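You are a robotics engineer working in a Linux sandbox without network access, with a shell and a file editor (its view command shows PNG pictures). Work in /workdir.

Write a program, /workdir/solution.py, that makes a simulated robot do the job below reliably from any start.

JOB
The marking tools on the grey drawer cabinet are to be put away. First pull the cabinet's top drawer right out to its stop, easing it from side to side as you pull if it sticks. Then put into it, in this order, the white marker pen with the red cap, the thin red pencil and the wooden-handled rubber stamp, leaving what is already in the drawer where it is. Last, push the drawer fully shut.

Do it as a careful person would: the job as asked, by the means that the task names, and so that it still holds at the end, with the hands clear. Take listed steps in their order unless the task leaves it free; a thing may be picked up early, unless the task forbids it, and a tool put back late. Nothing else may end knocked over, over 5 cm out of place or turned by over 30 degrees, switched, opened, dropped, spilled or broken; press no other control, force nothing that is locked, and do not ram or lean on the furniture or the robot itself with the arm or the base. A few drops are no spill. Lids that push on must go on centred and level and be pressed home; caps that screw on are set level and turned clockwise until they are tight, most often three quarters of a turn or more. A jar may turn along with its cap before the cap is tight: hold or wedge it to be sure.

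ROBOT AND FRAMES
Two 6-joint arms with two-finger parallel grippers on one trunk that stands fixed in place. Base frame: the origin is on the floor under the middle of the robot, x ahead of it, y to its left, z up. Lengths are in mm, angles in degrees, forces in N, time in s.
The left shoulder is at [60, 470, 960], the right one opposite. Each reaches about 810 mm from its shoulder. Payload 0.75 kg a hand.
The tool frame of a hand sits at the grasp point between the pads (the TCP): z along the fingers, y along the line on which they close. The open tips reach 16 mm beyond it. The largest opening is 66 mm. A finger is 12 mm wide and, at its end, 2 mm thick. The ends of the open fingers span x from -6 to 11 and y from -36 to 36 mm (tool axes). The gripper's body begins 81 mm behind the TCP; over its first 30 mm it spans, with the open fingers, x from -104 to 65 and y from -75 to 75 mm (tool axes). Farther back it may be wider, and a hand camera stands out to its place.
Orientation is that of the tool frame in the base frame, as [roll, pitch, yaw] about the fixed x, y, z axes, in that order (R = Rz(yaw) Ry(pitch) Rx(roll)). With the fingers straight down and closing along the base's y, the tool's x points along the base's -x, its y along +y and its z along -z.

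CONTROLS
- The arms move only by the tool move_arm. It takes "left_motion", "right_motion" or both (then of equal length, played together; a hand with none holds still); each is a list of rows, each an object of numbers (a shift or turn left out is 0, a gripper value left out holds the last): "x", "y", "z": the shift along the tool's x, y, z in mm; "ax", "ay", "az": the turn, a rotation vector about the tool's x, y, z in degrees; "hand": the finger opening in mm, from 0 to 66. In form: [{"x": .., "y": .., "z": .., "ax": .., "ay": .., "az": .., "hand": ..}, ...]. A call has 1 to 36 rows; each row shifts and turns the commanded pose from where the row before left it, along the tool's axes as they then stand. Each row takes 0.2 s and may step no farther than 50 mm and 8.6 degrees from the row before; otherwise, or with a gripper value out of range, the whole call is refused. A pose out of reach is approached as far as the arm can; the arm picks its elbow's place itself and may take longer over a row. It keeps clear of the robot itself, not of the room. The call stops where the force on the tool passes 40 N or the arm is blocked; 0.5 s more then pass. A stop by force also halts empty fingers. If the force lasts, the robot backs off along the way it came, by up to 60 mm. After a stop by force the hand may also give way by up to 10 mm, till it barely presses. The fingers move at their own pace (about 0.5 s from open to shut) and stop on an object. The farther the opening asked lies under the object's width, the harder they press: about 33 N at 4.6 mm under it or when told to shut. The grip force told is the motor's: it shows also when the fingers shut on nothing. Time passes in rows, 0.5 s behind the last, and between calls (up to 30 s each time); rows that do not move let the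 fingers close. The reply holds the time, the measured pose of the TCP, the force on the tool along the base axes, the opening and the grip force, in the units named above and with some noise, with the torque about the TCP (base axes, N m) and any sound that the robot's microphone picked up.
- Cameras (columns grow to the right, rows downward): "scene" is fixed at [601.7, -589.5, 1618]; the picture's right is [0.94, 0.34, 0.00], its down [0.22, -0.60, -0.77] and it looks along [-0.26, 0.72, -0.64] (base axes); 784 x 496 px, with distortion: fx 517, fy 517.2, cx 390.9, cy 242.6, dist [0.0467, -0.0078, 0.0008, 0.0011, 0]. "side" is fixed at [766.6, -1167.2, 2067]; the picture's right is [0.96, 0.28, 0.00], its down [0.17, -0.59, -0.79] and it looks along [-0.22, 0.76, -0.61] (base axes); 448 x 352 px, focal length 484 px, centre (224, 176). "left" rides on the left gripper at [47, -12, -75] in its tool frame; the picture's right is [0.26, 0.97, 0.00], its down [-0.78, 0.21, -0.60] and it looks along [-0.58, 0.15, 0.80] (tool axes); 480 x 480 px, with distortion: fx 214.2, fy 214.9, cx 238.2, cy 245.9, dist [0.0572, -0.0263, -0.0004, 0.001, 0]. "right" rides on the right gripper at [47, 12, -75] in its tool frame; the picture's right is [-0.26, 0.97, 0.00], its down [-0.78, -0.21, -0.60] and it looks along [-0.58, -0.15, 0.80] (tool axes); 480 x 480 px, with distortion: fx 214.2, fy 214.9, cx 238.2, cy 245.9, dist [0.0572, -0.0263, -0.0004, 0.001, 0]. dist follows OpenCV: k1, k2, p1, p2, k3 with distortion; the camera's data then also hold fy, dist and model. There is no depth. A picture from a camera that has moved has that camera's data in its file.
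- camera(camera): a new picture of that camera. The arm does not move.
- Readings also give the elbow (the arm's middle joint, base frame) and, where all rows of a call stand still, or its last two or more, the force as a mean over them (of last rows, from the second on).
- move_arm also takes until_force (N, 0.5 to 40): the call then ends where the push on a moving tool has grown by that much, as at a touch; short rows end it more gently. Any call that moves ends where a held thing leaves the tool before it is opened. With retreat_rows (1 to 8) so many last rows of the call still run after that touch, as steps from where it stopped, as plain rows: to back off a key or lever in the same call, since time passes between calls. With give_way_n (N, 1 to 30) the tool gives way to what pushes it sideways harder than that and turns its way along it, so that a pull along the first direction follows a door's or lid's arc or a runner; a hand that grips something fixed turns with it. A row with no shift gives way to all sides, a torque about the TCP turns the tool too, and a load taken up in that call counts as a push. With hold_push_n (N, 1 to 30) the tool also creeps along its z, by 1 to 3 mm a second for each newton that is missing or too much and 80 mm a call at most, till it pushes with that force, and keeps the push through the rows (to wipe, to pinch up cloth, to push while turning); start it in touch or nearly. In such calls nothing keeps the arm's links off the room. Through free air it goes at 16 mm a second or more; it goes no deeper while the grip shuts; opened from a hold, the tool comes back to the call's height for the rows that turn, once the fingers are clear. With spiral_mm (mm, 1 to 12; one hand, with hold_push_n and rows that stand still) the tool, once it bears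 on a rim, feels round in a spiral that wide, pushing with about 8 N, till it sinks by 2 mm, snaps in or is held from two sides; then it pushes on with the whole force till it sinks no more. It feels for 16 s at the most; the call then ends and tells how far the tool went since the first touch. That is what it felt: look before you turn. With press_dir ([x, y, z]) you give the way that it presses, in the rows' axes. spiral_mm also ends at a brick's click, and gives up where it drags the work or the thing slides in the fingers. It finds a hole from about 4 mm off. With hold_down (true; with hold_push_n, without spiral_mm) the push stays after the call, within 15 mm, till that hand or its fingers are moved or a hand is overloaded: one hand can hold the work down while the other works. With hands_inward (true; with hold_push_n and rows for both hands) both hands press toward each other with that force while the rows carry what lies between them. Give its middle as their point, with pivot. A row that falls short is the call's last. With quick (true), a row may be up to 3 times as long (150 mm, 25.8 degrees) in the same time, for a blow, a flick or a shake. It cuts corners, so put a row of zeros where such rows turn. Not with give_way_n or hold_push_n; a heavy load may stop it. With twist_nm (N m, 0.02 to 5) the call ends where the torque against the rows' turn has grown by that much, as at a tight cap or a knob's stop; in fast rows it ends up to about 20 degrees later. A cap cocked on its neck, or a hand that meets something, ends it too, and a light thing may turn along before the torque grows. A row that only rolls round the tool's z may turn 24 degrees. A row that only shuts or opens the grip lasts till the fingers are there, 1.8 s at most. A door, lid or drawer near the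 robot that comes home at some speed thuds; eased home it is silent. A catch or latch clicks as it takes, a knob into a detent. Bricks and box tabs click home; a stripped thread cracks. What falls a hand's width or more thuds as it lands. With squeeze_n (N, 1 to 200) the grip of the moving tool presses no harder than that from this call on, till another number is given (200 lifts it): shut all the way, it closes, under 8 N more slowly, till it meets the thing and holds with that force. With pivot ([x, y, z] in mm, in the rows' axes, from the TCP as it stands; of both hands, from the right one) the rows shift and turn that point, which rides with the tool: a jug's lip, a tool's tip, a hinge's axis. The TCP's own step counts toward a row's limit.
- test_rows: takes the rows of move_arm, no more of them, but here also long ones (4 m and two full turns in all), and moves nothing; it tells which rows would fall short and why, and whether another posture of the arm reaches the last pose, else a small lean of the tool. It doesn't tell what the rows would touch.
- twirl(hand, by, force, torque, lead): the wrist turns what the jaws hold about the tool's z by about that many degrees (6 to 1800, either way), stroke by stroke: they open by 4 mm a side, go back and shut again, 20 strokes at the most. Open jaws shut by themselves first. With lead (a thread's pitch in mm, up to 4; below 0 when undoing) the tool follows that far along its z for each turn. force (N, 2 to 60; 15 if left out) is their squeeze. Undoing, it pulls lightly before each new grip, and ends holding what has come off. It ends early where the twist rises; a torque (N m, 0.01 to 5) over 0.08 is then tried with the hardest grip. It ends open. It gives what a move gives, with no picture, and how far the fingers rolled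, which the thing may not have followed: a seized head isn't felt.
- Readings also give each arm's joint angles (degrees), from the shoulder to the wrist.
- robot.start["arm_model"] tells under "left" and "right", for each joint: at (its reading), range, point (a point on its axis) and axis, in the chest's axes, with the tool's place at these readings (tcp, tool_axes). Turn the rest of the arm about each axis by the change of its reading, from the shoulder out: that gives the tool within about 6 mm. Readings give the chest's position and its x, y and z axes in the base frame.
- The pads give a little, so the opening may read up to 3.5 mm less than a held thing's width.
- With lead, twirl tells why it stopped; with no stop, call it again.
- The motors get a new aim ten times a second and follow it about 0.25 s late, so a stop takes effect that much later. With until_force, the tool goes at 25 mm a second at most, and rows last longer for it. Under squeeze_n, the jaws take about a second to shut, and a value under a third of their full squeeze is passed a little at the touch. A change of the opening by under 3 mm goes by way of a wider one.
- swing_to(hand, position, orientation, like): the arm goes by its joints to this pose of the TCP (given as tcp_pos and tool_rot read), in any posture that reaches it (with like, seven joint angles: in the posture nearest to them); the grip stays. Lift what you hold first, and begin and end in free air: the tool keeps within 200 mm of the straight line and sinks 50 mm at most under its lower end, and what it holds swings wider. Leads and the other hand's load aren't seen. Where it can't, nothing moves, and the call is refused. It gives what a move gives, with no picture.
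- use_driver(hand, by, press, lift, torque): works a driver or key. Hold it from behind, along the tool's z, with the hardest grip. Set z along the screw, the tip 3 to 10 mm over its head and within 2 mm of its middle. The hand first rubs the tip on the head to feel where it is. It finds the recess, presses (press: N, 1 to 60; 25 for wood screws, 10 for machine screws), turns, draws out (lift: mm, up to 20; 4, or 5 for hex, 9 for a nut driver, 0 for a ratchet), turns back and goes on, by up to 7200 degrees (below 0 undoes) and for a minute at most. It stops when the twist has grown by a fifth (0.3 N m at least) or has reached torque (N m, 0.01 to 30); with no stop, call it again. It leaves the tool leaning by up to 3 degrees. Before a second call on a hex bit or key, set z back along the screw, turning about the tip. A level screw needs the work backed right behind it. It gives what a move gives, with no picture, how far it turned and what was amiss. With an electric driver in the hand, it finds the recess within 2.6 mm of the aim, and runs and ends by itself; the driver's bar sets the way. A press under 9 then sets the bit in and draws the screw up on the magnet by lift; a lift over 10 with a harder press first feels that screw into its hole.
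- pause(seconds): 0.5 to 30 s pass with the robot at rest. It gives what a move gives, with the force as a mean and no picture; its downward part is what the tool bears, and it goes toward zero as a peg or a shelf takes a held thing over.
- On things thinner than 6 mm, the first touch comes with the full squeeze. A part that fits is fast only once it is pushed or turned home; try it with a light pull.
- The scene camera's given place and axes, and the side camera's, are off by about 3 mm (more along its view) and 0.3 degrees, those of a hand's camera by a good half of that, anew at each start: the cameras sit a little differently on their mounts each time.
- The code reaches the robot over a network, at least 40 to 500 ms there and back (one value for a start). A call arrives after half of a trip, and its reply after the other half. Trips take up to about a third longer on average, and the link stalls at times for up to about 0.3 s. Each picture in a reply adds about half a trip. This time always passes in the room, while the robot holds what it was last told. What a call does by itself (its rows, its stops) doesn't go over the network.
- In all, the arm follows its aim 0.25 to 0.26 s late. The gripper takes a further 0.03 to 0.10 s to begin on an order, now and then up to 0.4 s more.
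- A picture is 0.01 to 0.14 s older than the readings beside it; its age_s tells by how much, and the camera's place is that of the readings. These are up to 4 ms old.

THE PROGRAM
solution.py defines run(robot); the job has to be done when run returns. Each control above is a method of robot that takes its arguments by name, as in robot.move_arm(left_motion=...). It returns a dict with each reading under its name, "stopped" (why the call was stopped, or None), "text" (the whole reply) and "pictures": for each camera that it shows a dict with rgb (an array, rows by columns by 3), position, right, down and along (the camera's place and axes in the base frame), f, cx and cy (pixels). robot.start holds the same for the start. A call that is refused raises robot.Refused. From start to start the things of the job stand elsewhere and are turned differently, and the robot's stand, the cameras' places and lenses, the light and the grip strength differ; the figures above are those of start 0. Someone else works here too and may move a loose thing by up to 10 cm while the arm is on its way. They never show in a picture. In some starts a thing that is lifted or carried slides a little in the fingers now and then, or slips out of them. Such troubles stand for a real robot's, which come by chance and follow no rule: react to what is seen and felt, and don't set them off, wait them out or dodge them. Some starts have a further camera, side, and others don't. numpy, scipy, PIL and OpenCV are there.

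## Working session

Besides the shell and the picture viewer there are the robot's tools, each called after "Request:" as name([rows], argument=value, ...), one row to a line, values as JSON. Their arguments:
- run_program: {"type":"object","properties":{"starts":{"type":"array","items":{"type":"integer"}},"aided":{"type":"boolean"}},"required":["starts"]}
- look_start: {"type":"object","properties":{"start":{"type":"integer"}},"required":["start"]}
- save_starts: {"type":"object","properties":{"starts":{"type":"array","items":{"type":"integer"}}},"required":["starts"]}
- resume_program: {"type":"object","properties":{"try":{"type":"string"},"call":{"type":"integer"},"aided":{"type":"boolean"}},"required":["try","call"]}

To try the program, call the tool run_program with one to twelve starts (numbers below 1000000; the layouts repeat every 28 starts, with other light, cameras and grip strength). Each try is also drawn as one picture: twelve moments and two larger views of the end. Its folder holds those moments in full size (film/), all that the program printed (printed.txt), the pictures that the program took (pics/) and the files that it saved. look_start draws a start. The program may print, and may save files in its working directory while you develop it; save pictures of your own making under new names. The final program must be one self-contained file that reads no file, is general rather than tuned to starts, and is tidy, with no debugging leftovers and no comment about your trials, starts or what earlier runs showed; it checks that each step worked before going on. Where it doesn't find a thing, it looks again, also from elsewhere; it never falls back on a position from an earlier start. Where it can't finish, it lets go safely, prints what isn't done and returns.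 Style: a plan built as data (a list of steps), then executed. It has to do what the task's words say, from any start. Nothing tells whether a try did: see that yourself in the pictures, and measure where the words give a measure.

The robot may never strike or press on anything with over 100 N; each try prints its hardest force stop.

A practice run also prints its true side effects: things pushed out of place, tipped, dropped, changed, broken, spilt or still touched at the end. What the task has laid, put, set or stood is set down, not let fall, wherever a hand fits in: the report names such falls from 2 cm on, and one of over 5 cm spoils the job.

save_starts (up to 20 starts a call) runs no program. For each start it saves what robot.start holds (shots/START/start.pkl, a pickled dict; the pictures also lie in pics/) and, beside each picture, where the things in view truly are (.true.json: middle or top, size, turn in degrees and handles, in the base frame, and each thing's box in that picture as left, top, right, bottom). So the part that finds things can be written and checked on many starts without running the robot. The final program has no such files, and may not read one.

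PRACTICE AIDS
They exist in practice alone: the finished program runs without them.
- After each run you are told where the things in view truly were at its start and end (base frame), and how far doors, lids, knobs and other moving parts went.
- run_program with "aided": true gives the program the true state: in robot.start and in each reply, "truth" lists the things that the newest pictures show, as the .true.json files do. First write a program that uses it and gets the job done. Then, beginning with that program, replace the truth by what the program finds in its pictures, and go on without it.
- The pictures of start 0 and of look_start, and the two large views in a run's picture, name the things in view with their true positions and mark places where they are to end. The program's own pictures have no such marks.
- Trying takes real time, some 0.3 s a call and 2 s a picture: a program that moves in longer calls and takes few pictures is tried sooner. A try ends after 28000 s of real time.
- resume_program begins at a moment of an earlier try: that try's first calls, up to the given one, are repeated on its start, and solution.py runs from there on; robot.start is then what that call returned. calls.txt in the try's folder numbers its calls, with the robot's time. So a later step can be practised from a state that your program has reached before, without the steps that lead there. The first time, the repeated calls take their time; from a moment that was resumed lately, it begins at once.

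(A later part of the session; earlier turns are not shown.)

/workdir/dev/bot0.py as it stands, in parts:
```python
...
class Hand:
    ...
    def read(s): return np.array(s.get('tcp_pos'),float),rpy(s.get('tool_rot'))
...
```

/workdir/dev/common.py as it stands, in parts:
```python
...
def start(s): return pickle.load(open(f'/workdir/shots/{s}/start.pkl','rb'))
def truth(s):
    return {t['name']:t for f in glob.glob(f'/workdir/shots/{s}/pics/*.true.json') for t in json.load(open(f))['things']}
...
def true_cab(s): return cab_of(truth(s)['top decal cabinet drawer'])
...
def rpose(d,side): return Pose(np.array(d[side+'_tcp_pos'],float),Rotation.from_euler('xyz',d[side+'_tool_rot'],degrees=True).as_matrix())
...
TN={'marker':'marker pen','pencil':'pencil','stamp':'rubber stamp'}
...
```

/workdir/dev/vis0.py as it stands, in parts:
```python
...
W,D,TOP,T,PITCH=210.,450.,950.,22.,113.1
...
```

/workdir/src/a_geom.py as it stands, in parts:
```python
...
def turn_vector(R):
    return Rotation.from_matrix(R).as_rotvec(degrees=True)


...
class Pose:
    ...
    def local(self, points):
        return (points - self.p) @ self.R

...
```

```bash
cd /workdir; cat src/b_view.py
```

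```text
# ---------------------------------------------------------------- pictures

class View:
    """A picture with its camera; `seen` marks the pixels that the robot itself doesn't cover."""

    def __init__(self, picture):
        self.rgb = np.asarray(picture["rgb"])
        u, _, vt = np.linalg.svd(np.column_stack([picture["right"], picture["down"], picture["along"]]))
        self.pose = Pose(np.array(picture["position"], float), u @ vt)
        self.lens = np.array([[picture["f"], 0, picture["cx"]],
                              [0, picture.get("fy", picture["f"]), picture["cy"]], [0, 0, 1.0]])
        self.dist = np.array(picture.get("dist", np.zeros(5)), float)
        self.grey = np.log(self.rgb.astype(np.float32).mean(2) + 12)
        self.seen = np.ones(self.grey.shape, np.uint8)
        self.pivot = None       # the grasp point, if a hand carries the camera

    def project(self, points):
        c = self.pose.local(np.asarray(points, float))
        depth = np.maximum(c[..., 2], 1e-3)
        x, y = c[..., 0] / depth, c[..., 1] / depth
        k1, k2, p1, p2, k3 = self.dist
        r2 = np.minimum(x * x + y * y, 2.6)
        gain = 1 + r2 * (k1 + r2 * (k2 + r2 * k3))
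        xc, yc = np.clip(x, -2, 2), np.clip(y, -2, 2)
        u = x * gain + 2 * p1 * xc * yc + p2 * (r2 + 2 * xc * xc)
        v = y * gain + 2 * p2 * xc * yc + p1 * (r2 + 2 * yc * yc)
        return np.stack([u, v], -1) * np.diag(self.lens)[:2] + self.lens[:2, 2]

    def on_level(self, pixels, height):
        """Where the rays through these pixels meet a level plane (NaN where they don't)."""
        flat = cv2.undistortPoints(np.asarray(pixels, float).reshape(-1, 1, 2), self.lens, self.dist)[:, 0]
        rays = np.column_stack([flat, np.ones(len(flat))]) @ self.pose.R.T
        reach = (height - self.pose.p[2]) / rays[:, 2]
        return self.pose.p + rays * np.where(reach > 0, reach, np.nan)[:, None]

    @staticmethod
    def sample(image, pixels):
        return ndimage.map_coordinates(image, [pixels[..., 1], pixels[..., 0]], order=1)

    def warp(self, image, points):
        """The image as it falls on a two-dimensional grid of points."""
        pixels = np.clip(self.project(points), -1e4, 1e4).astype(np.float32)
        return cv2.remap(image, pixels[..., 0], pixels[..., 1], cv2.INTER_LINEAR)

    def cover(self, points, rim=3):
        hull = cv2.convexHull(np.clip(self.project(points), -3000, 3000).astype(np.int32))
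        cv2.fillConvexPoly(self.seen, hull, 0)
        cv2.polylines(self.seen, [hull], True, 0, 2 * rim + 1)


def nudged(pose, change, pivot):
    """The pose shifted by change[:3] and turned by change[3:] about the pivot."""
    R = turn(change[3:])
    return Pose(pivot + R @ (pose.p - pivot) + change[:3], R @ pose.R)


# ---------------------------------------------------------------- matching the cabinet's edges

STEP, SEAM, CREASE = range(3)


@dataclass
class Edge:
    start: tuple
    end: tuple
    kind: int
    face: tuple = None
    slides: bool = False


def cabinet_edges(out):
    """The edges that show with the top drawer pulled out by `out`, in cabinet axes."""
    w, inner, front, top = HALF_WIDTH, HALF_WIDTH - PANEL, (0, -1, 0), (0, 0, 1)
    edges = [Edge((-w, DEPTH, TOP), (w, DEPTH, TOP), STEP), Edge((-w, 0, TOP), (w, 0, TOP), CREASE)]
    is_shut = out < 3
    for s in (-1, 1):
        seam_top = TOP if is_shut else FRONT_TOP - DRAWER_PITCH
        edges += [Edge((s * w, 0, TOP), (s * w, DEPTH, TOP), CREASE),
                  Edge((s * inner, 0, TOP), (s * inner, DEPTH, TOP), SEAM, top),
                  Edge((s * w, 0, TOP), (s * w, 0, 30), CREASE),
                  Edge((s * (inner - 0.8), 0, seam_top), (s * (inner - 0.8), 0, 30), SEAM, front)]
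    for k in range(0 if is_shut else 2, 5):
        z = FRONT_TOP - k * DRAWER_PITCH
        edges.append(Edge((-inner, 0, z), (inner, 0, z), SEAM, front))
    if out > 40:
        x, high, low = inner - 2, FRONT_TOP - 2, FRONT_TOP - DRAWER_PITCH + 1
        back = FRONT_THICK - out
        edges += [Edge((-inner, 0, TOP - PANEL), (inner, 0, TOP - PANEL), STEP, front),
                  Edge((-x, back, high), (x, back, high), STEP, top, True),
                  Edge((-x, -out, high), (x, -out, high), CREASE, None, True),
                  Edge((-x, -out, low), (x, -out, low), STEP, front, True)]
        edges += [Edge((s * x, -out, high), (s * x, -out, low), CREASE, front, True) for s in (-1, 1)]
    return edges


def cabinet_solids(cabinet, out):
    inner, low = HALF_WIDTH - PANEL - 2, FRONT_TOP - DRAWER_PITCH + 1
    return [Box((-HALF_WIDTH, 0, 0), (HALF_WIDTH, DEPTH, TOP), cabinet),
            Box((-inner, -out, low), (inner, FRONT_THICK - out, FRONT_TOP - 2), cabinet),
            Box((-inner + 6, -out, low), (inner - 6, FRONT_THICK, RIM), cabinet)]


def edge_samples(view, cabinet, out, gap):
    """Visible points on the edges, about `gap` pixels apart: place, direction, kind, slides."""
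    solids = cabinet_solids(cabinet, out)
    rows = [np.zeros((0, 8))]
    for edge in cabinet_edges(out):
        start, end = cabinet.place([edge.start, edge.end])
        length = np.linalg.norm(end - start)
        along = (end - start) / length
        points = start + np.outer(np.arange(5, length - 4, 1.5), along)
        pixels = view.project(points)
        visible = view.sample(view.seen, pixels) > 0
        for solid in solids:
            visible &= ~solid.hides(view.pose.p, points)
        if edge.face is not None:
            visible &= unit(view.pose.p - points) @ (cabinet.R @ edge.face) > 0.17
        if visible.sum() < 2:
            continue
        steps = np.minimum(np.linalg.norm(np.diff(pixels[visible], axis=0), axis=1), gap)
        points = points[visible][np.unique(np.r_[0, np.cumsum(steps)] // gap, return_index=True)[1]]
        rows.append(np.column_stack([points, np.tile([*along, edge.kind, edge.slides], (len(points), 1))]))
    rows = np.vstack(rows)
    return rows[:, :3], rows[:, 3:6], rows[:, 6].astype(int), rows[:, 7]


def edge_strength(view, points, along, kinds, reach):
    """For each edge point: its normal in the picture, and the edge's strength over the grain
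    at every half pixel up to `reach` pixels to either side."""
    pixels = view.project(points)
    tangent = unit(view.project(points + along * 0.5) - pixels + 1e-9)
    normal = tangent[:, ::-1] * [1, -1]
    across = np.arange(-reach - 6, reach + 6.1, 0.5)
    at = (pixels[:, None, None] + across[:, None, None] * normal[:, None, None]
          + np.linspace(-4, 4, 7)[:, None] * tangent[:, None, None])
    profile = ndimage.gaussian_filter1d(view.sample(view.grey, at).mean(2), 1.0, axis=1)
    valid = ndimage.minimum_filter1d(view.sample(view.seen, at[:, :, 3]), 17, axis=1) > 0
    side = {k: np.roll(profile, -k, 1) for k in (-8, -5, -2, 2, 5, 8)}
    near, far = side[2] - side[-2], side[5] + side[8] - side[-5] - side[-8]
    step = np.where(near * far > 0, np.minimum(np.abs(near), 0.6 * np.abs(far)), 0)
    seam = 1.5 * np.maximum(np.minimum(side[5], side[-5]) - profile, 0)
    ridge = 1.5 * np.maximum(profile - np.maximum(side[5], side[-5]), 0)
    strength = np.choose(kinds[:, None], [step, seam, np.maximum(step, ridge)]) * valid
    grain = max(np.median(np.abs(near)[valid]) if valid.any() else 1.0, 0.004)
    return normal, (strength / grain)[:, 12:-12]


def edge_motion(view, points, normal, pivot, slide):
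    """Pixels that each edge point moves across its edge per unit of the camera's shift and turn
    and of the drawer's slide."""
    moves = [-e + 0 * points for e in np.eye(3)]
    moves += [-np.cross(np.radians(e), points - pivot) for e in np.eye(3)] + [slide]
    pixels = view.project(points)
    return np.column_stack([dot(view.project(points + 0.05 * m) - pixels, normal) / 0.05 for m in moves])


def search_alignment(strength, motion, now, prior, spread, rng):
    """Random search, from coarse to fine, for the change that lays most edges on strong ones."""
    reach = (strength.shape[1] - 1) / 4
    merit = strength ** 2 / (strength ** 2 + 25)
    merit -= 0.5 * merit.mean(1, keepdims=True)
    tries = now + rng.normal(size=(6000, len(now))) * prior * spread
    tries[0] = now
    doubt = np.linalg.norm(motion * prior * spread, axis=1).mean()
    for blur in (b for b in (6, 4, 2.8, 2, 1.4, 1, 0.7) if b <= max(doubt / 2.5, 1)):
        soft = ndimage.gaussian_filter1d(ndimage.maximum_filter1d(merit, int(blur * 2) | 1, axis=1), blur * 1.5, axis=1)
        soft[:, [0, -1]] = 0
        scatter = np.linalg.inv(4 * motion.T @ motion / len(motion) / blur ** 2 + np.diag(12 / (prior * spread) ** 2))
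        for _ in range(2):
            bins = np.clip(np.rint(((tries - now) @ motion.T + reach) * 2).astype(int), 0, soft.shape[1] - 1)
            score = soft[np.arange(len(soft)), bins].sum(1) - ((tries / prior) ** 2).sum(1)
            best = tries[np.argsort(-score)[:60]]
            noise = rng.normal(size=(1800, len(now))) @ np.linalg.cholesky(scatter).T
            tries = np.vstack([best, np.repeat(best, 30, 0) + noise])
    return best[0]


def nearest_peaks(strength, window):
    """Offset in pixels and height of the strength's peak next to each edge point."""
    offsets = np.arange(strength.shape[1]) / 2 - (strength.shape[1] - 1) / 4
    rows, last = np.arange(len(strength)), len(offsets) - 2
    k = np.argmax(strength * np.exp(-(offsets / window) ** 2 / 2), 1).clip(1, last)
    k = (k - 1 + np.argmax([strength[rows, k + i] for i in (-1, 0, 1)], 0)).clip(1, last)
    a, b, c = (strength[rows, k + i] for i in (-1, 0, 1))
    return offsets[k] + 0.5 * np.clip(0.5 * (a - c) / np.minimum(a - 2 * b + c, -1e-6), -1, 1), b


@dataclass
class Fit:
    change: np.ndarray      # shift and turn of the camera about the pivot, slide of the drawer
    doubt: np.ndarray       # their covariance
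    matched: int
    share: float
    drawer_share: float


def align(view, cabinet, out, pivot, prior):
    """Move the view's camera (and the drawer) till the cabinet's edges lie on the picture's."""
    prior, origin, change = np.array(prior, float), view.pose, np.zeros(7)
    rng = np.random.default_rng(0)
    for spread, window in ((1, 0), (0.25, 0), (0, 3), (0, 2.5), (0, 2), (0, 2)):
        view.pose = nudged(origin, change[:6], pivot)
        slid = out + change[6] if out > 40 else out
        points, along, kinds, slides = edge_samples(view, cabinet, slid, 9 if spread else 6)
        if len(points) < 12:
            view.pose = origin
            return Fit(np.zeros(7), np.diag(prior ** 2), 0, 0.0, 0.0)
        normal, strength = edge_strength(view, points, along, kinds, int(8 + 36 * spread) if spread else 4)
        motion = edge_motion(view, points, normal, pivot, -np.outer(slides, cabinet.R[:, 1]))
        if spread:
            change = search_alignment(strength, motion, change, prior, spread, rng)
            continue
        offset, peak = nearest_peaks(strength, window)
        trust, step = peak ** 2 / (peak ** 2 + 25) * (peak > 2.5), np.zeros(7)
        for _ in range(4):
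            weight = trust / (1 + ((offset - motion @ step) / (0.35 * window)) ** 2) ** 2 / 1.5 ** 2
            information = (motion.T * weight) @ motion + np.diag(prior ** -2)
            step = np.linalg.solve(information, motion.T @ (weight * offset) - change / prior ** 2)
        change = change + step
    view.pose = nudged(origin, change[:6], pivot)
    matched = (trust > 0.3) & (np.abs(offset - motion @ step) < 1.2)
    view.debug = (view.project(points), matched)  #DEV
    return Fit(change, np.linalg.inv(information), int(matched.sum()), matched.mean(),
               (matched * slides).sum() / max(slides.sum(), 10))


def cabinet_guesses(view, shoulders, count=4):
    """Likely poses of the cabinet, from straight lines that form its top and its drawer gaps."""
    contrast = np.clip((view.grey - np.log(20)) * 130, 0, 255).astype(np.uint8)
    lines = cv2.createLineSegmentDetector(quant=1.2).detect(contrast)[0]
    if lines is None:
        return []
    lines = lines.reshape(-1, 2, 2)
    long = np.linalg.norm(lines[:, 0] - lines[:, 1], axis=1) > 10
    lines = lines[long & (view.sample(view.seen, lines.mean(1)) > 0)]
    skew, thickness = (0.06, 2) if view.pivot is None else (0.13, 5)
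    levels = [TOP] + [FRONT_TOP - k * DRAWER_PITCH for k in range(4)]
    ends = [np.nan_to_num(view.on_level(lines, z), nan=1e5).reshape(-1, 2, 3) for z in levels]
    cell, size = 6.0, 500
    wide, deep = round(HALF_WIDTH / cell), round(DEPTH / cell)
    x, y = np.meshgrid(*[(np.arange(size) - size // 2) * cell] * 2)
    guesses = []
    for yaw in np.arange(0, 360, 2.5):
        R = turn(UP * yaw)

        def run(level, axis, length):
            local = ends[level] @ R
            d = np.abs(local[:, 1] - local[:, 0])
            aligned = (d[:, 1 - axis] < skew * d[:, axis] + 2) & (np.abs(local).max((1, 2)) < 3000)
            drawn = np.zeros((size, size), np.uint8)
            cells = np.rint(local[aligned, :, :2] / cell + size // 2).astype(np.int32)
            cv2.polylines(drawn, list(cells), False, 1, thickness)
            return cv2.blur(drawn.astype(np.float32), (length, 1) if axis == 0 else (1, length))

        across, sides = run(0, 0, 2 * wide), np.roll(run(0, 1, deep), -deep // 2, 0)
        score = across + np.roll(across, -deep, 0) + np.roll(sides, wide, 1) + np.roll(sides, -wide, 1)
        score += 0.4 * sum(run(level, 0, 2 * wide - 8) for level in range(1, 5)) * (y > view.pose.p @ R[:, 1])
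        local = shoulders @ R
        score *= (y + DEPTH > local[:, 1].max() + 80) & (np.min([np.hypot(x - s[0], y - s[1]) for s in local], 0) < 900)
        best = np.unravel_index(np.argmax(score), score.shape)
        guesses.append((score[best], Pose(R @ [x[best], y[best], 0], R)))
    chosen = []
    for _, pose in sorted(guesses, key=lambda guess: -guess[0]):
        if all(np.linalg.norm(pose.p - other.p) > 40 for other in chosen):
            chosen.append(pose)
    return chosen[:count]


def fit_cabinet(view, guess):
    """The upright cabinet near the guess that suits the view best, and how well it does."""
    origin = view.pose
    if view.pivot is None:
        fit = align(view, guess, 0, guess.place([(0, DEPTH / 2, TOP)])[0], (14, 14, 3, 0.3, 0.3, 2.2, 1))
    else:
        fit = align(view, guess, 0, view.pivot, (14, 14, 5, 2.5, 2.5, 3.5, 1))
    moved, view.pose = origin @ view.pose.inverse() @ guess, origin
    middle = moved.place([(0, DEPTH / 2, TOP)])[0]
    R = turn(UP * np.degrees(np.arctan2(moved.R[1, 0], moved.R[0, 0])))
    return Pose((middle - R[:, 1] * DEPTH / 2) * [1, 1, 0], R), fit


def locate_cabinet(views, shoulders):
    """The pose of the cabinet that all views agree on best, and the evidence for it."""
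    best = (None, 0.0)
    for source in views:
        for guess in cabinet_guesses(source, shoulders):
            guess, fit = fit_cabinet(source, guess)
            if fit.share < 0.35 or (best[0] is not None and np.linalg.norm(guess.p - best[0].p) < 8):
                continue
            fits = [fit_cabinet(view, guess) for view in views]
            merits = np.array([fit.matched * fit.share ** 2 for _, fit in fits])
            steady = merits * [1 if view.pivot is None else 0.15 for view in views]
            if merits.sum() > best[1]:
                best = (fits[np.argmax(steady)][0], merits.sum())
    return best
```

```bash
cd /workdir; cat src/c_things.py; cat dev/common.py
```

```text
# ---------------------------------------------------------------- finding the tools

RED, WHITE, WOOD = range(3)


def rod(start, end, radius):
    """A cylinder along x."""
    ring = radius * heading(np.arange(0, 360, 22.5))[:, [2, 0, 1]]
    return np.vstack([ring + [start, 0, 0], ring + [end, 0, 0]])


def ball(x, radius):
    return np.vstack([rod(x - radius * np.sin(a), x + radius * np.sin(a), radius * np.cos(a))
                      for a in np.radians([0, 22, 44, 66, 88])])


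def block(low, high):
    return np.array(list(product(*zip(low, high))), float)


@dataclass(eq=False)
class Shape:
    """A tool at rest. Its origin is where it is gripped; one that lies has its length along x."""
    parts: list             # convex parts as (points, colour); the first is the one to look for
    low: tuple              # corners of its bounding box
    high: tuple
    width: float            # between the fingers
    shifts: tuple = (0,)    # how far from the origin it may be gripped
    upright: bool = False

    @property
    def height(self):
        return -self.low[2]

    def box(self, pose, margin=0):
        return Box(np.subtract(self.low, margin), np.add(self.high, margin), pose)

    def outline(self):
        return box_frame(self.low, self.high, 12)


def stamp_parts(R, origin):
    parts = [ball(62, 14.6), block((5, -29, -14), (22, 29, 14)), rod(24, 49, 7.5)]
    return [((part - [origin, 0, 0]) @ R.T, WOOD) for part in parts]


SHAPES = {
    "marker": [Shape([(rod(20, 67, 9), RED), (rod(-59, 18, 8.5), WHITE), (rod(-67, -60, 8), RED)],
                     (-68, -9, -9), (68, 9, 9), 17.5, (0, -14, 14, -28, 28))],
    "pencil": [Shape([(rod(-65, 73, 3.8), RED), (rod(74, 81, 2.5), WOOD), (rod(-77, -66, 3.5), WHITE)],
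                     (-86, -4, -4), (86, 4, 4), 7.5, (0, -15, 15, -30, 30, -45, 45))],
    "stamp": [Shape(stamp_parts(turn([0, 0, 90]) @ turn([0, -90, 0]), 62),
                    (-30, -15, -62), (30, 15, 15), 29, upright=True),
              Shape(stamp_parts(np.eye(3), 35), (-35, -30, -15), (42, 30, 15), 15)],
}


@dataclass
class Sighting:
    shape: Shape
    pose: Pose
    quality: float          # how well the seen part matches, 1 at best
    seen: float             # share of it that is in view

    @property
    def merit(self):
        return self.quality * np.sqrt(self.seen)

    def box(self, margin=0):
        return self.shape.box(self.pose, margin)


def colour_features(rgb):
    """Red over green, green over blue, and brightness, all as logarithms."""
    log = np.log(cv2.GaussianBlur(rgb.astype(np.float32), (0, 0), 0.6) + 8)
    return np.dstack([log[..., 0] - log[..., 1], log[..., 1] - log[..., 2], log.mean(2)])


def colour_evidence(view, grey):
    """Red, white and wood, each from -1 to 1 and 0 where unseen, given how the cabinet's grey shows."""
    a, b, light = np.moveaxis(colour_features(view.rgb) - grey, 2, 0)
    red = (a - 0.8 * np.maximum(b, 0) - 0.27) / 0.12
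    white = np.minimum((light - 0.25) / 0.1, (0.2 - np.hypot(a, b)) / 0.06)
    wood = np.minimum.reduce([(b - 0.19) / 0.08, (a - 0.4 * b) / 0.04, -red, (light + 1.2) / 0.2])
    return (np.tanh([red, white, wood]) * view.seen).astype(np.float32)


def overlap(view, evidence, shape, pose):
    """Evidence summed over the tool's silhouette, the area of it that is seen, and its whole area."""
    hulls = [cv2.convexHull(np.clip(view.project(pose.place(points)), -700, 1400).astype(np.float32))[:, 0]
             for points, _ in shape.parts]
    corners = np.vstack(hulls)
    low = np.floor(corners.min(0) - 2).astype(int)
    size = np.ceil(corners.max(0) + 3).astype(int) - low
    fine = 3 if size.max() < 150 else 1
    window = (low + (size - 1) / 2).tolist()
    inside = cv2.getRectSubPix(np.pad(view.seen, 1), size.tolist(), [c + 1 for c in window])
    total = seen = area = 0.0
    for colour in {colour for _, colour in shape.parts}:
        mask = np.zeros(size[::-1] * fine, np.uint8)
        for hull, (_, own) in zip(hulls, shape.parts):
            if own == colour:
                cv2.fillConvexPoly(mask, np.rint(((hull - low + 0.5) * fine - 0.5) * 16).astype(np.int32),
                                   255, cv2.LINE_AA, 4)
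        mask = cv2.resize(mask, size.tolist(), interpolation=cv2.INTER_AREA) / (255 if colour != WHITE else 510)
        total += (mask * inside * cv2.getRectSubPix(evidence[colour], size.tolist(), window)).sum()
        seen += (mask * inside).sum()
        area += mask.sum()
    return total, seen, max(area, 1.0)


def fit_shape(view, evidence, shape, move, steps):
    """Best pose among move(parameters), searched from zero with first steps of these sizes."""
    area = overlap(view, evidence, shape, move(np.zeros(len(steps))))[2]

    def loss(x):
        return -overlap(view, evidence, shape, move(x * steps))[0] / area + 2e-4 * x @ x

    simplex = np.vstack([np.zeros(len(steps)), np.eye(len(steps))])
    best = optimize.minimize(loss, simplex[0], method="Nelder-Mead",
                             options=dict(initial_simplex=simplex, xatol=0.04, fatol=1e-3, maxfev=70 * len(steps))).x
    pose = move(best * steps)
    total, seen, area = overlap(view, evidence, shape, pose)
    return Sighting(shape, pose, total / max(seen, 1.0), seen / area)


def probes(shape):
    """A few points inside the tool, with their colours and weights."""
    rows = []
    for points, colour in shape.parts:
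        middle = points.mean(0)
        axis = np.argmax(np.ptp(points, axis=0))
        length = np.ptp(points[:, axis])
        for t in np.linspace(-0.42, 0.42, int(length // 12) + 2):
            rows.append([*(middle + np.eye(3)[axis] * t * length), colour, 0.5 if colour == WHITE else 1])
    rows = np.array(rows)
    return rows[:, :3], rows[:, 3].astype(int), rows[:, 4]


def find_shape(view, evidence, shape, level, allowed):
    """The best sighting of a tool that rests on this level, with its origin where allowed."""
    points, colours, weights = probes(shape)
    anchor, colour = shape.parts[0][0].mean(0), shape.parts[0][1]
    height = level + shape.height
    pixels = np.argwhere(evidence[colour] > 0.3)[:, ::-1]
    if len(pixels) < 8:
        return None
    places = view.on_level(pixels, height + anchor[2])
    places = places[~np.isnan(places[:, 0])]
    places = places[allowed(places, 60)]
    places = places[np.unique(np.rint(places / 3), axis=0, return_index=True)[1]]
    if len(places) < 3:
        return None
    places = places[::len(places) // 700 + 1]
    R = turn(np.outer(np.arange(0, 360, 3.0), UP))
    tries = Pose(places[:, None] - R @ anchor, np.broadcast_to(R, (len(places), *R.shape)))
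    score = np.zeros(tries.p.shape[:2])
    soft = [cv2.GaussianBlur(e, (0, 0), 0.8) for e in evidence]
    for point, own, weight in zip(points, colours, weights):
        score += weight * view.sample(soft[own], view.project(tries.p + R @ point))
    score[~allowed(tries.p, 0)] = -np.inf
    found = []
    for _ in range(2):
        best = np.unravel_index(np.argmax(score), score.shape)
        if score[best] < 0.15 * weights.sum():
            break
        first = tries[best]
        score[(np.linalg.norm(tries.p - first.p, axis=-1) < 15) & (R[:, :, 0] @ first.R[:, 0] > 0.8)] = -np.inf

        def move(x):
            return Pose(first.p + first.R @ [x[0], x[1], 0], turn(UP * x[2]) @ first.R)

        found.append(fit_shape(view, evidence, shape, move, np.array([4, 3, 14] if shape.upright else [4, 1.5, 2])))
    return max(found, key=lambda sighting: sighting.merit, default=None)

import sys,glob,json,pickle,time
exec(''.join(open(f).read() for f in sorted(glob.glob('/workdir/src/[a-y]_*.py'))))
np.set_printoptions(precision=1,suppress=True,linewidth=200)
def start(s): return pickle.load(open(f'/workdir/shots/{s}/start.pkl','rb'))
def truth(s):
    return {t['name']:t for f in glob.glob(f'/workdir/shots/{s}/pics/*.true.json') for t in json.load(open(f))['things']}
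def cab_of(t):
    o=unit(t['axis']); H=np.array(t['handles'][0])
    return Pose(np.array([H[0],H[1],0])-(41.5+t['now'])*o,np.column_stack([np.cross(-o,UP),-o,UP]))
def true_cab(s): return cab_of(truth(s)['top decal cabinet drawer'])
def gam(im,g=.7): return (255*(im/255.)**g).astype(np.uint8)
def draw(v,sc=1,g=.75):
    im=gam(cv2.resize(v.rgb,None,fx=sc,fy=sc),g)
    cs,_=cv2.findContours(cv2.resize(v.seen,None,fx=sc,fy=sc),cv2.RETR_LIST,cv2.CHAIN_APPROX_NONE); cv2.drawContours(im,cs,-1,(0,0,255),1)
    for p,g in zip(*getattr(v,'debug',([],[]))):
        cv2.circle(im,tuple(int(x) for x in np.rint((np.clip(p,-999,9999)+.5)*sc-.5)),1,(0,255,0) if g else (255,0,255),-1)
    return im
def grid(ims,n,name='dev/a.png'):
    h=max(i.shape[0] for i in ims); w=max(i.shape[1] for i in ims)
    ims=[np.pad(i,((0,h-i.shape[0]),(0,w-i.shape[1]),(0,0))) for i in ims]
    while len(ims)%n: ims.append(ims[0]*0)
    cv2.imwrite('/workdir/'+name,np.vstack([np.hstack(ims[i:i+n]) for i in range(0,len(ims),n)])[...,::-1])
def rpose(d,side): return Pose(np.array(d[side+'_tcp_pos'],float),Rotation.from_euler('xyz',d[side+'_tool_rot'],degrees=True).as_matrix())
_d=start(0); LK={s:Linkage(_d['arm_model'][s],np.array([0,0,960.])) for s in ('left','right')}
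def mkview(d,c):
    v=View(d['pictures'][c])
    if c in LK:
        P=rpose(d,c); v.pivot=P.p
        for f in np.split(P.place(finger_points(d[c+'_gripper_width'])),2): v.cover(f,5)
        v.seen[-20:]=0
    else:
        cube=np.array(list(product((-1,1),repeat=3)))*26
        for s in LK:
            P=rpose(d,s); links=LK[s].forward(LK[s].angles(P))[1]
            for a,b in ((LK[s].shoulder,links[5]),(links[5],links[-1])): v.cover(np.vstack([a+cube,b+cube]))
            v.cover(P.place(np.vstack([GRIPPER_BODY,finger_points(66)])))
    return v
TN={'marker':'marker pen','pencil':'pencil','stamp':'rubber stamp'}
def topgrey(v,C):
    P=C.place([(x,y,950) for x in range(-190,191,20) for y in range(15,440,20)]); uv=v.project(P); uv=uv[v.sample(v.seen,uv)>0]
    f=colour_features(v.rgb); return np.array([np.median(v.sample(f[...,k],uv)) for k in range(3)])
```

```bash
cd /workdir; cat dev/bot0.py; cat dev/e3.py; cat dev/t7.py
```

```text
import pickle
np.set_printoptions(precision=1, suppress=True, linewidth=200)
def things(rep): return {x['name']:x for x in rep['truth']}
def bow(X): return -41.5*(1-(abs(X)/56)**3.2)**(1/2.2)
def drawer_edges(s):
    E=[e for e in cab_edges()]
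    return E
class Hand:
    def __init__(s,bot,side):
        s.bot,s.side=bot,side; s.aim=s.read(); s.dp=np.zeros(3); s.dR=np.eye(3)
        v=View(bot.r.start['pictures'][side]) if side in bot.r.start['pictures'] else View(bot.r.camera(camera=side)['pictures'][side])
        p,R=s.read(); s.mount=(R.T@(v.pos-p),R.T@v.axes)
    def get(s,k): return s.bot.last[s.side+'_'+k]
    def read(s): return np.array(s.get('tcp_pos'),float),rpy(s.get('tool_rot'))
    def pose(s):
        p,R=s.read(); return p+s.dp,s.dR@R
    def play(s,poses,hand=None,tag='',**kw):
        for i in range(0,len(poses),36):
            rows=[]; p0,R0=s.aim
            for p,R in poses[i:i+36]:
                row=dict(zip(('x','y','z','ax','ay','az'),map(float,[*(R0.T@(p-p0)),*Rot.from_matrix(R0.T@R).as_rotvec(degrees=True)])))
                if hand is not None: row['hand']=float(hand)
                rows.append(row); p0,R0=p,R
            l=s.bot.last=s.bot.r.move_arm(**{s.side+'_motion':rows},**kw); s.bot.log.append((tag,l)); s.aim=(p0,R0)
            short='out of reach' in l['text']
            tr=[t['now'] for t in l.get('truth',[]) if t['name']=='top decal cabinet drawer']
            extra=[x for x in l['text'].split('\n') if not x.startswith(('left_','right_','chest','time_s')) and 'joints allow' not in x]
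            print(tag,'t',l['time_s'],s.pose()[0],'lag',s.aim[0]-s.read()[0],'F',s.get('contact_force'),'w',s.get('gripper_width'),s.get('grip_force'),'dr',tr,extra)
            if l['stopped'] or short:
                s.aim=s.read(); return False
        return True
    def line(s,p,R,step=40,**kw):
        p,R=np.asarray(p,float)-s.dp,s.dR.T@R; p0,R0=s.aim
        rv=Rot.from_matrix(R0.T@R).as_rotvec(degrees=True)
        n=int(max(1,np.ceil(np.linalg.norm(p-p0)/step),np.ceil(np.linalg.norm(rv)/7)))
        return s.play([(p0+(p-p0)*t,R0@rotv(rv*t)) for t in np.arange(1,n+1)/n],**kw)
    def swing(s,p,R,**kw):
        q0,q1=joints(s.side,*s.aim),joints(s.side,np.asarray(p,float)-s.dp,s.dR.T@R)
        print('swing',q0,q1)
        for n in range(1,100):
            P,Rs,_,_=forward(s.side,q0+(q1-q0)*np.linspace(0,1,n+1)[:,None])
            if np.linalg.norm(np.diff(P,axis=0),axis=1).max()<40 and np.degrees(Rot.from_matrix(np.swapaxes(Rs[:-1],1,2)@Rs[1:]).magnitude()).max()<7: break
        return s.play(list(zip(P[1:],Rs[1:])),**kw)
    def look(s,tag=''):
        rep=s.bot.r.camera(camera=s.side); s.bot.log.append((tag,{**s.bot.last,**rep})); s.truth=rep.get('truth')
        v=View(rep['pictures'][s.side]); R=v.axes@s.mount[1].T; v.tool=(v.pos-R@s.mount[0],R)
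        mask_fingers(v,*v.tool,s.get('gripper_width')); return v
    def fix(s,O,R,edges,boxes,sigma=(4,4,4,2.8,2.8,2.8),tag='fix'):
        v=s.look(tag); dbg={}; r=align(v,O,R,edges,boxes,v.tool[0],sigma,dbg=dbg)
        print(tag,r)
        if r: s.dp,s.dR=r[0][:3],rotv(r[0][3:])
        cv2.imwrite(f'fit{len(s.bot.log):03d}.png',draw(v,dbg)[...,::-1]); return v
class Bot:
    def __init__(s,robot):
        s.r=robot; s.last=robot.start; s.log=[]; s.left=Hand(s,'left'); s.right=Hand(s,'right')
    def cam(s,c,tag=''):
        rep=s.r.camera(camera=c); s.log.append((tag,{**s.last,**rep})); return rep
    def dump(s): pickle.dump(s.log,open('log.pkl','wb'))
def true_cab(rep):
    T=things(rep)['top decal cabinet drawer']; o=unit(T['axis']); H=np.array(T['handles'][0])
    return np.array([H[0],H[1],0])-(41.5+T['now'])*o,np.column_stack([np.cross(-o,UP),-o,UP])
def run(robot):
    b=Bot(robot)
    try:
        O,C=true_cab(robot.start); box=[((-W,0,0),(W,D,TOP))]
        b.left.swing([250,400,1180],frame(-UP,np.array([0,1.,0])))
        h=b.right; M=C@rotv([75,0,0]); l=np.radians(15 if O[0]<480 else 24)
        R=frame(M@[np.sin(l),0,-np.cos(l)],M@[0,1,0.]); H=O+C@[0,-41.5,874]
        h.swing(H-R[:,2]*150,R,hand=40,tag='pre'); h.fix(O,C,cab_edges(),box)
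        h.line(H-R[:,2]*50,R,tag='near'); h.fix(O,C,cab_edges(),box)
        h.line(H+R[:,2]*3,R,step=15,tag='at'); h.fix(O,C,cab_edges(),box)
        h.play([h.aim]*3,hand=0,tag='shut'); h.look(); b.cam('scene')
        for s in range(10,410,25):
            ok=h.line(H-C[:,1]*s,R,step=5,tag=f'pull{s}')
            if not ok: break
        h.look(); r=b.cam('scene'); print([t for t in r['truth'] if 'kettle' not in t['name']])
    finally:
        b.dump()
exec(open('/workdir/dev/common.py').read())
c=sys.argv[1]
for s in map(int,sys.argv[2:]):
    d=start(s); C=true_cab(s); t=time.time(); v=mkview(d,c); T=truth(s)
    f=align(v,C,0,v.pivot if c=='left' else v.pose.p,(5,5,5,2.8,2.8,2.8,1) if c=='left' else (3,3,3,.3,.3,.3,1))
    ev=colour_evidence(v,topgrey(v,C)); o=f'{s:2d}'
    def allowed(P,m):
        L=C.local(P); return (abs(L[...,0])<215+m)&(abs(L[...,1]-225)<230+m)
    for n in SHAPES:
        for sh in SHAPES[n]:
            r=find_shape(v,ev,sh,950,allowed); tt=T[TN[n]]
            if r is None: o+=f' | {n[:3]} none'; continue
            e=(r.pose.p-tt['centre'])@turn(UP*tt['yaw']); da=(turn_vector(r.pose.R)[2]-tt['yaw']+90)%180-90
            o+=f' | {n[:3]} {e[0]:.0f},{e[1]:.0f},{da:.0f} q{r.quality:.2f} s{r.seen:.1f}' if sh is SHAPES[n][0] else f' ly{r.quality:.2f}'
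    print(o,f'{time.time()-t:.0f}s')
```

View /workdir/start0/pics/000_scene.png

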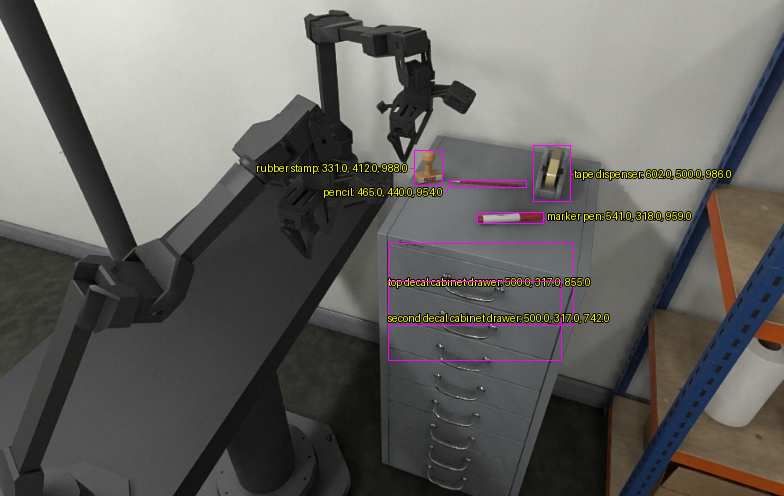

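```bash
cd /workdir; ls runs/006_start3 runs/006_start3/pics runs/006_start3/film; cat runs/006_start3/printed.txt | cut -c1-260 | head -60; cat dev/t4.py
```

```text
runs/006_start3:
calls.txt
film
film.png
fit003.png
fit005.png
fit007.png
log.pkl
pics
printed.txt
solution.py

runs/006_start3/film:
00_0s.png
01_8s.png
02_14s.png
03_14s.png
04_14s.png
05_20s.png
06_27s.png
07_33s.png
08_39s.png
09_39s.png
10_40s.png
11_40s.png

runs/006_start3/pics:
000_left.json
000_left.png
000_right.json
000_right.png
000_scene.json
000_scene.png
000_side.json
000_side.png
004_right.json
004_right.png
006_right.json
006_right.png
008_right.json
008_right.png
011_right.json
011_right.png
012_scene.json
012_scene.png
033_right.json
033_right.png
034_scene.json
034_scene.png
swing [-35.6  94.   76.6  -0.1 107.8 -35.6] [-20.2 103.5  79.4  -0.  114.1 -20.2]
 t 1.3 [ 254.3  396.2 1178.9] lag [-4.3  3.8  1.1] F [8.5, -4.1, 8.7] w 66.0 0.0 dr [0.0] []
swing [ -0.1  98.   79.5  -0.1 108.9   0.2] [  45.9   44.1   90.1 -147.    36.3  -73.4]
pre t 8.1 [442.8  13.4 912.8] lag [-3.8  0.2 -3.3] F [2.1, 0.0, 4.0] w 40.0 0.1 dr [0.0] []
fix (array([-2.6,  0.4, -6.3, -3. , -1.2,  1.3]), array([3.3, 0.8, 0.7, 0.2, 0.2, 0.3]), np.int64(192), 286)
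near t 9.9 [482.5  96.5 880.7] lag [-2.8  5.4  5.1] F [-11.7, -13.9, 5.6] w 40.0 0.1 dr [0.0] []
fix (array([-1.8,  0.1, -6.1, -3.2, -1.2,  1.4]), array([3.4, 0.4, 0.4, 0.2, 0.3, 0.4]), np.int64(112), 231)
at t 11.8 [504.9 144.2 866.7] lag [-3.7  4.5  6.6] F [-9.2, -17.0, 8.6] w 40.0 0.1 dr [0.0] []
fix (array([-0.4, -0.4, -4.7, -3.4, -1.7,  0.3]), array([3.4, 0.3, 0.4, 0.3, 0.3, 0.3]), np.int64(88), 169)
shut t 13.7 [506.9 145.8 874.4] lag [-4.3  2.4  0.3] F [-3.2, -8.2, 7.0] w 8.3 33.0 dr [0.2] []
pull10 t 15.1 [507.  135.2 874.8] lag [-7.   0.8 -0.8] F [16.1, 22.0, -0.2] w 8.3 32.9 dr [10.4] []
pull35 t 16.7 [507.4 109.3 875.2] lag [-7.4  1.7 -1.2] F [17.3, 18.5, 0.8] w 8.3 32.7 dr [36.0] []
pull60 t 18.3 [507.7  84.1 875.4] lag [-7.7  1.9 -1.4] F [17.4, 17.9, 2.3] w 8.3 33.6 dr [61.0] []
pull85 t 20.1 [507.8  60.5 875.6] lag [-7.8  0.5 -1.6] F [16.2, 17.2, 0.8] w 8.3 32.7 dr [84.4] []
pull110 t 21.7 [507.8  35.  875.8] lag [-7.8  1.  -1.8] F [16.4, 15.4, -0.5] w 8.2 32.6 dr [109.8] []
pull135 t 23.3 [507.8  10.1 876.1] lag [-7.8  0.9 -2.1] F [16.3, 14.7, 0.4] w 8.2 33.0 dr [134.8] []
pull160 t 24.9 [507.8 -14.8 876.2] lag [-7.8  0.8 -2.2] F [15.7, 14.9, 1.4] w 8.3 32.5 dr [159.4] []
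pull185 t 26.5 [507.7 -41.  876.2] lag [-7.7  2.  -2.2] F [16.7, 13.6, -1.3] w 8.2 33.3 dr [185.7] []
pull210 t 28.1 [507.5 -65.3 876.2] lag [-7.5  1.3 -2.2] F [17.5, 11.9, -0.4] w 8.2 33.0 dr [209.8] []
pull235 t 29.7 [507.6 -91.1 876.5] lag [-7.6  2.1 -2.5] F [18.0, 11.3, -0.8] w 8.2 33.2 dr [235.7] []
pull260 t 31.3 [ 507.4 -114.3  876.6] lag [-7.4  0.3 -2.6] F [16.5, 11.3, 0.0] w 8.2 33.5 dr [259.1] []
pull285 t 33.1 [ 507.  -139.3  876.6] lag [-7.   0.3 -2.6] F [17.9, 9.4, 0.2] w 8.2 32.6 dr [284.1] []
pull310 t 34.7 [ 507.  -163.9  876.8] lag [-7.  -0.1 -2.8] F [16.5, 9.5, 0.3] w 8.2 32.5 dr [308.5] []
pull335 t 36.3 [ 506.9 -188.6  876.8] lag [-6.9 -0.4 -2.8] F [16.5, 9.5, 0.8] w 8.2 32.6 dr [333.5] []
pull360 t 37.9 [ 506.7 -214.4  876.8] lag [-6.7  0.4 -2.8] F [19.2, 7.0, -0.9] w 8.2 32.9 dr [359.0] []
pull385 t 39.5 [ 506.6 -220.   876.7] lag [ -6.6 -19.   -2.7] F [2.6, 2.7, -0.1] w 8.2 32.8 dr [365.0] ['stops so far: 1, the hardest at 48 N', 'stopped in row 5 (right hand): the force on the tool passed its limit at 48 N (the readings are from after the stop
[{'name': 'top decal cabinet drawer', 'centre': [500.0, -48.0, 855.0], 'handles': [[500.0, -219.0, 874.0]], 'moves': 'slides', 'axis': [0.0, -1.0, 0.0], 'now': 365.0, 'shut_open': [0.0, 365.0]}, {'name': 'marker pen', 'centre': [498.0, 274.0, 959.0], 'size': [
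import sys; sys.path.insert(0,'dev')
from kin0 import *
np.set_printoptions(precision=0,suppress=True,linewidth=200)
def world(O,R,s,tall):
    B=[Box((-210,0,0),(210,450,950),O,R),Box((-188,-s,816),(188,0,929),O,R),Box((-2000,455,0),(2000,600,3000),O,R),Box((-250,-640,780),(200,640,835))]
    if tall: B.append(Box((-225,-15,900),(225,450,950+tall),O,R))
    return B
def bow(X): return -41.5*(1-(abs(X)/56)**3.2)**(1/2.2)
for name,Hx,Hy,yaw in (('450',450,146,0),('500',500,146,0),('550',550,146,0),('600',600,146,0),('17',462,740,45)):
    R0=rotv([0,0,yaw]); O=np.array([Hx,Hy,0])+41.5*R0[:,1]
    C=[(X,t,l,sk,f) for X in (-25,0) for t in range(-10,91,10) for l in range(-60,61,10) for sk in (0,) for f in (1,-1)]
    Rs=[];Ps=[]
    for X,t,l,sk,f in C:
        ang=np.degrees(np.arctan((bow(X+1)-bow(X-1))/2))
        M=R0@rotv([0,0,ang+sk])@rotv([t,0,0]); Rs.append(frame(M@[np.sin(np.radians(l)),0,-np.cos(np.radians(l))],M@[0,f,0.])); Ps.append(O+R0@[X,bow(X),874])
    Rs=np.array(Rs);Ps=np.array(Ps); S=np.arange(0,380,10.)
    for side in ('left','right'):
        ok=[]
        for s in S:
            p=Ps-R0[:,1]*s; q=joints(side,p,Rs); B=world(O,R0,s,80)
            g=slack(q)>0
            i=np.where(g)[0]
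            if len(i): g[i]&=(clearance(placed(BODY,p[i],Rs[i]),B)>8)&(clearance(placed(finger_points(26),p[i],Rs[i]),B)>6)&(arm_clearance(side,q[i],B)>10)
            ok.append(g)
        ok=np.array(ok)
        for X0 in (0,-25):
            sel=np.array([c[0]==X0 for c in C])
            if side=='left':
                run=np.cumprod(ok,0).sum(0)*sel
            else: run=np.cumprod(ok[::-1],0).sum(0)*sel
            o=np.argsort(-run)[:4]
            print(name,side,[(C[i][:3],C[i][4],int(S[run[i]-1] if side=='left' else S[-run[i]]) if run[i] else None) for i in o])
```

```bash
cd /workdir; cat > dev/t8.py <<'E'
exec(open('/workdir/dev/common.py').read())
for s in range(28):
    d=start(s); C=true_cab(s); T=truth(s); o=f'{s:2d} cab {C.p[:2]} {turn_vector(C.R)[2]:.0f} R{rpose(d,"right").p} cams {"".join(c[0:2] for c in d["pictures"])}'
    for n,t in T.items():
        if n in TN.values() or 'tape' in n:
            L=C.local(np.array(t['centre'])); o+=f' {n[:3]}({L[0]:.0f},{L[1]:.0f},{t["yaw"]-turn_vector(C.R)[2]:.0f})'
    print(o)
print(json.dumps(truth(0),indent=0).replace('\n',' ')[:3500])
E
python dev/t8.py
```

```text
 0 cab [500.  187.5] 0 R[ 286.3  -50.1 1118.5] cams scrilesi mar(41,130,25) pen(-35,252,13) rub(-169,224,37) tap(102,312,-90)
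 1 cab [500.  187.5] 0 R[ 300.3 -470.1 1158.6] cams scrilesi mar(-137,28,-162) pen(-123,300,-21) rub(-178,204,175)
 2 cab [500.  187.5] 0 R[ 300.2 -470.1 1158.6] cams scrilesi mar(-54,138,-120) pen(-146,78,86) rub(-189,52,81) tap(96,312,-90)
 3 cab [500.  187.5] 0 R[ 300.3 -469.9 1158.3] cams scrilesi mar(-2,86,-170) pen(-110,380,65) rub(-169,224,-139)
 4 cab [450.  187.5] 0 R[ 300.3 -469.7 1158.7] cams scrilesi mar(17,228,130) pen(-61,348,-149) rub(-149,92,124) tap(166,312,-90)
 5 cab [500.  187.5] 0 R[ 300.6 -470.1 1158.1] cams scrilesi mar(117,78,-99) pen(15,178,-2) rub(-61,84,-163)
 6 cab [550.  187.5] 0 R[ 286.2  -50.7 1118.4] cams scrilesi mar(-83,220,-71) pen(-7,200,-104) rub(-133,78,-84)
 7 cab [500.  187.5] 0 R[ 300.8 -470.1 1157.8] cams scrilesi mar(111,76,-53) pen(-151,228,47) rub(-42,22,50)
 8 cab [500.  187.5] 0 R[ 300.  -470.3 1158.1] cams scrilesi mar(36,126,-154) pen(23,286,32) rub(-170,50,-88) tap(163,312,-90)
 9 cab [600.  187.5] 0 R[ 287.4  -41.3 1118.9] cams scrilesi mar(-49,96,90) pen(-156,144,38) rub(-157,44,-34)
10 cab [500.  187.5] 0 R[ 300.5 -470.  1158.7] cams scrilesi mar(94,80,30) pen(-71,340,168) rub(-65,50,-28)
11 cab [550.  187.5] 0 R[ 283.8  -59.3 1118.1] cams scrilesi mar(40,78,-60) pen(-51,166,74) rub(-142,70,-154)
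12 cab [450.  187.5] 0 R[ 300.5 -470.3 1158.6] cams scrilesi mar(57,64,-83) pen(-143,302,-147) rub(-132,126,160) tap(130,360,-90)
13 cab [450.  187.5] 0 R[ 300.7 -470.3 1158.1] cams scrilesi mar(35,90,-116) pen(-130,270,-50) rub(-186,20,-21) tap(130,280,-90)
14 cab [500.  187.5] 0 R[ 286.7  -46.5 1117.8] cams scrilesi mar(59,70,164) pen(-119,152,-136) rub(-88,26,6) tap(188,312,-90)
15 cab [500.  187.5] 0 R[ 300.3 -470.1 1158.5] cams scrilesi mar(15,66,-51) pen(-37,336,144) rub(-130,64,-45)
16 cab [500.  187.5] 0 R[ 300.4 -470.5 1158.1] cams scrilesi mar(56,56,15) pen(41,318,83) rub(-47,200,-1)
17 cab [432.7 769.3] 45 R[ 300.6 -470.  1158.5] cams scrilesi mar(37,122,101) pen(-103,333,-203) rub(-97,130,-150)
18 cab [450.  187.5] 0 R[ 286.4  -48.9 1118.6] cams scrilesi mar(108,54,94) pen(-77,86,1) rub(-32,136,-79) tap(182,312,-90)
19 cab [450.  187.5] 0 R[ 300.3 -469.8 1158.3] cams scrilesi mar(68,192,9) pen(29,304,-7) rub(-138,36,-132) tap(184,312,-90)
20 cab [450.  187.5] 0 R[ 300.5 -470.  1158.1] cams scrilesi mar(-48,34,-13) pen(-46,310,-63) rub(-143,254,-171) tap(130,354,-90)
21 cab [500.  187.5] 0 R[ 300.4 -470.1 1158.3] cams scrilesi mar(-1,162,-134) pen(-125,334,-139) rub(-160,224,72) tap(154,312,-90)
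22 cab [500.  187.5] 0 R[ 285.   -56.8 1118.2] cams scrilesi mar(38,36,-16) pen(-2,170,-164) rub(-93,66,-139)
23 cab [500.  187.5] 0 R[ 300.4 -470.3 1158.5] cams scrilesi mar(91,152,-95) pen(-46,368,-82) rub(-97,148,80)
24 cab [500.  187.5] 0 R[ 300.4 -470.6 1158.8] cams scrilesi mar(-31,88,-70) pen(-105,334,-178) rub(-143,60,174) tap(98,312,-90)
25 cab [500.  187.5] 0 R[ 301.  -470.2 1158.1] cams scrilesi mar(56,112,84) pen(-109,354,-136) rub(-188,34,127)
26 cab [500.  187.5] 0 R[ 300.9 -469.5 1158.2] cams scrilesi mar(70,58,50) pen(-103,232,-139) rub(-103,24,118)
27 cab [500.  187.5] 0 R[ 300.4 -470.6 1158.6] cams scrilesi mar(73,110,16) pen(-15,322,-124) rub(-129,38,79)
{ "top decal cabinet drawer": { "name": "top decal cabinet drawer", "centre": [ 500.0, 317.0, 855.0 ], "handles": [ [ 500.0, 146.0, 874.0 ] ], "moves": "slides", "axis": [ 0.0, -1.0, 0.0 ], "now": 0.0, "shut_open": [ 0.0, 365.0 ] }, "marker pen": { "name": "marker pen", "centre": [ 541.0, 318.0, 959.0 ], "size": [ 135.0, 20.0, 18.0 ], "yaw": 25.0, "tilt": 0, "foot_top_z": [ 950.0, 968.0 ], "box": [ 219, 252, 245, 316 ] }, "pencil": { "name": "pencil", "centre": [ 465.0, 440.0, 954.0 ], "size": [ 172.0, 8.0, 8.0 ], "yaw": 13.0, "tilt": 0, "foot_top_z": [ 950.0, 958.0 ], "box": [ 308, 213, 345, 302 ] }, "rubber stamp": { "name": "rubber stamp", "centre": [ 331.0, 412.0, 988.0 ], "size": [ 60.0, 30.0, 77.0 ], "yaw": 37.0, "tilt": 0, "foot_top_z": [ 950.0, 1027.0 ], "box": [ 345, 142, 416, 213 ] }, "tape dispenser": { "name": "tape dispenser", "centre": [ 602.0, 500.0, 986.0 ], "size": [ 150.0, 58.0, 72.0 ], "yaw": -90.0, "tilt": 0, "foot_top_z": [ 950.0, 1022.0 ], "box": [ 275, 306, 334, 358 ] }, "second decal cabinet drawer": { "name": "second decal cabinet drawer", "centre": [ 500.0, 317.0, 742.0 ], "handles":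 [ [ 500.0, 146.0, 760.0 ] ], "moves": "slides", "axis": [ 0.0, -1.0, 0.0 ], "now": 0.0, "shut_open": [ 0.0, 365.0 ] } }
```

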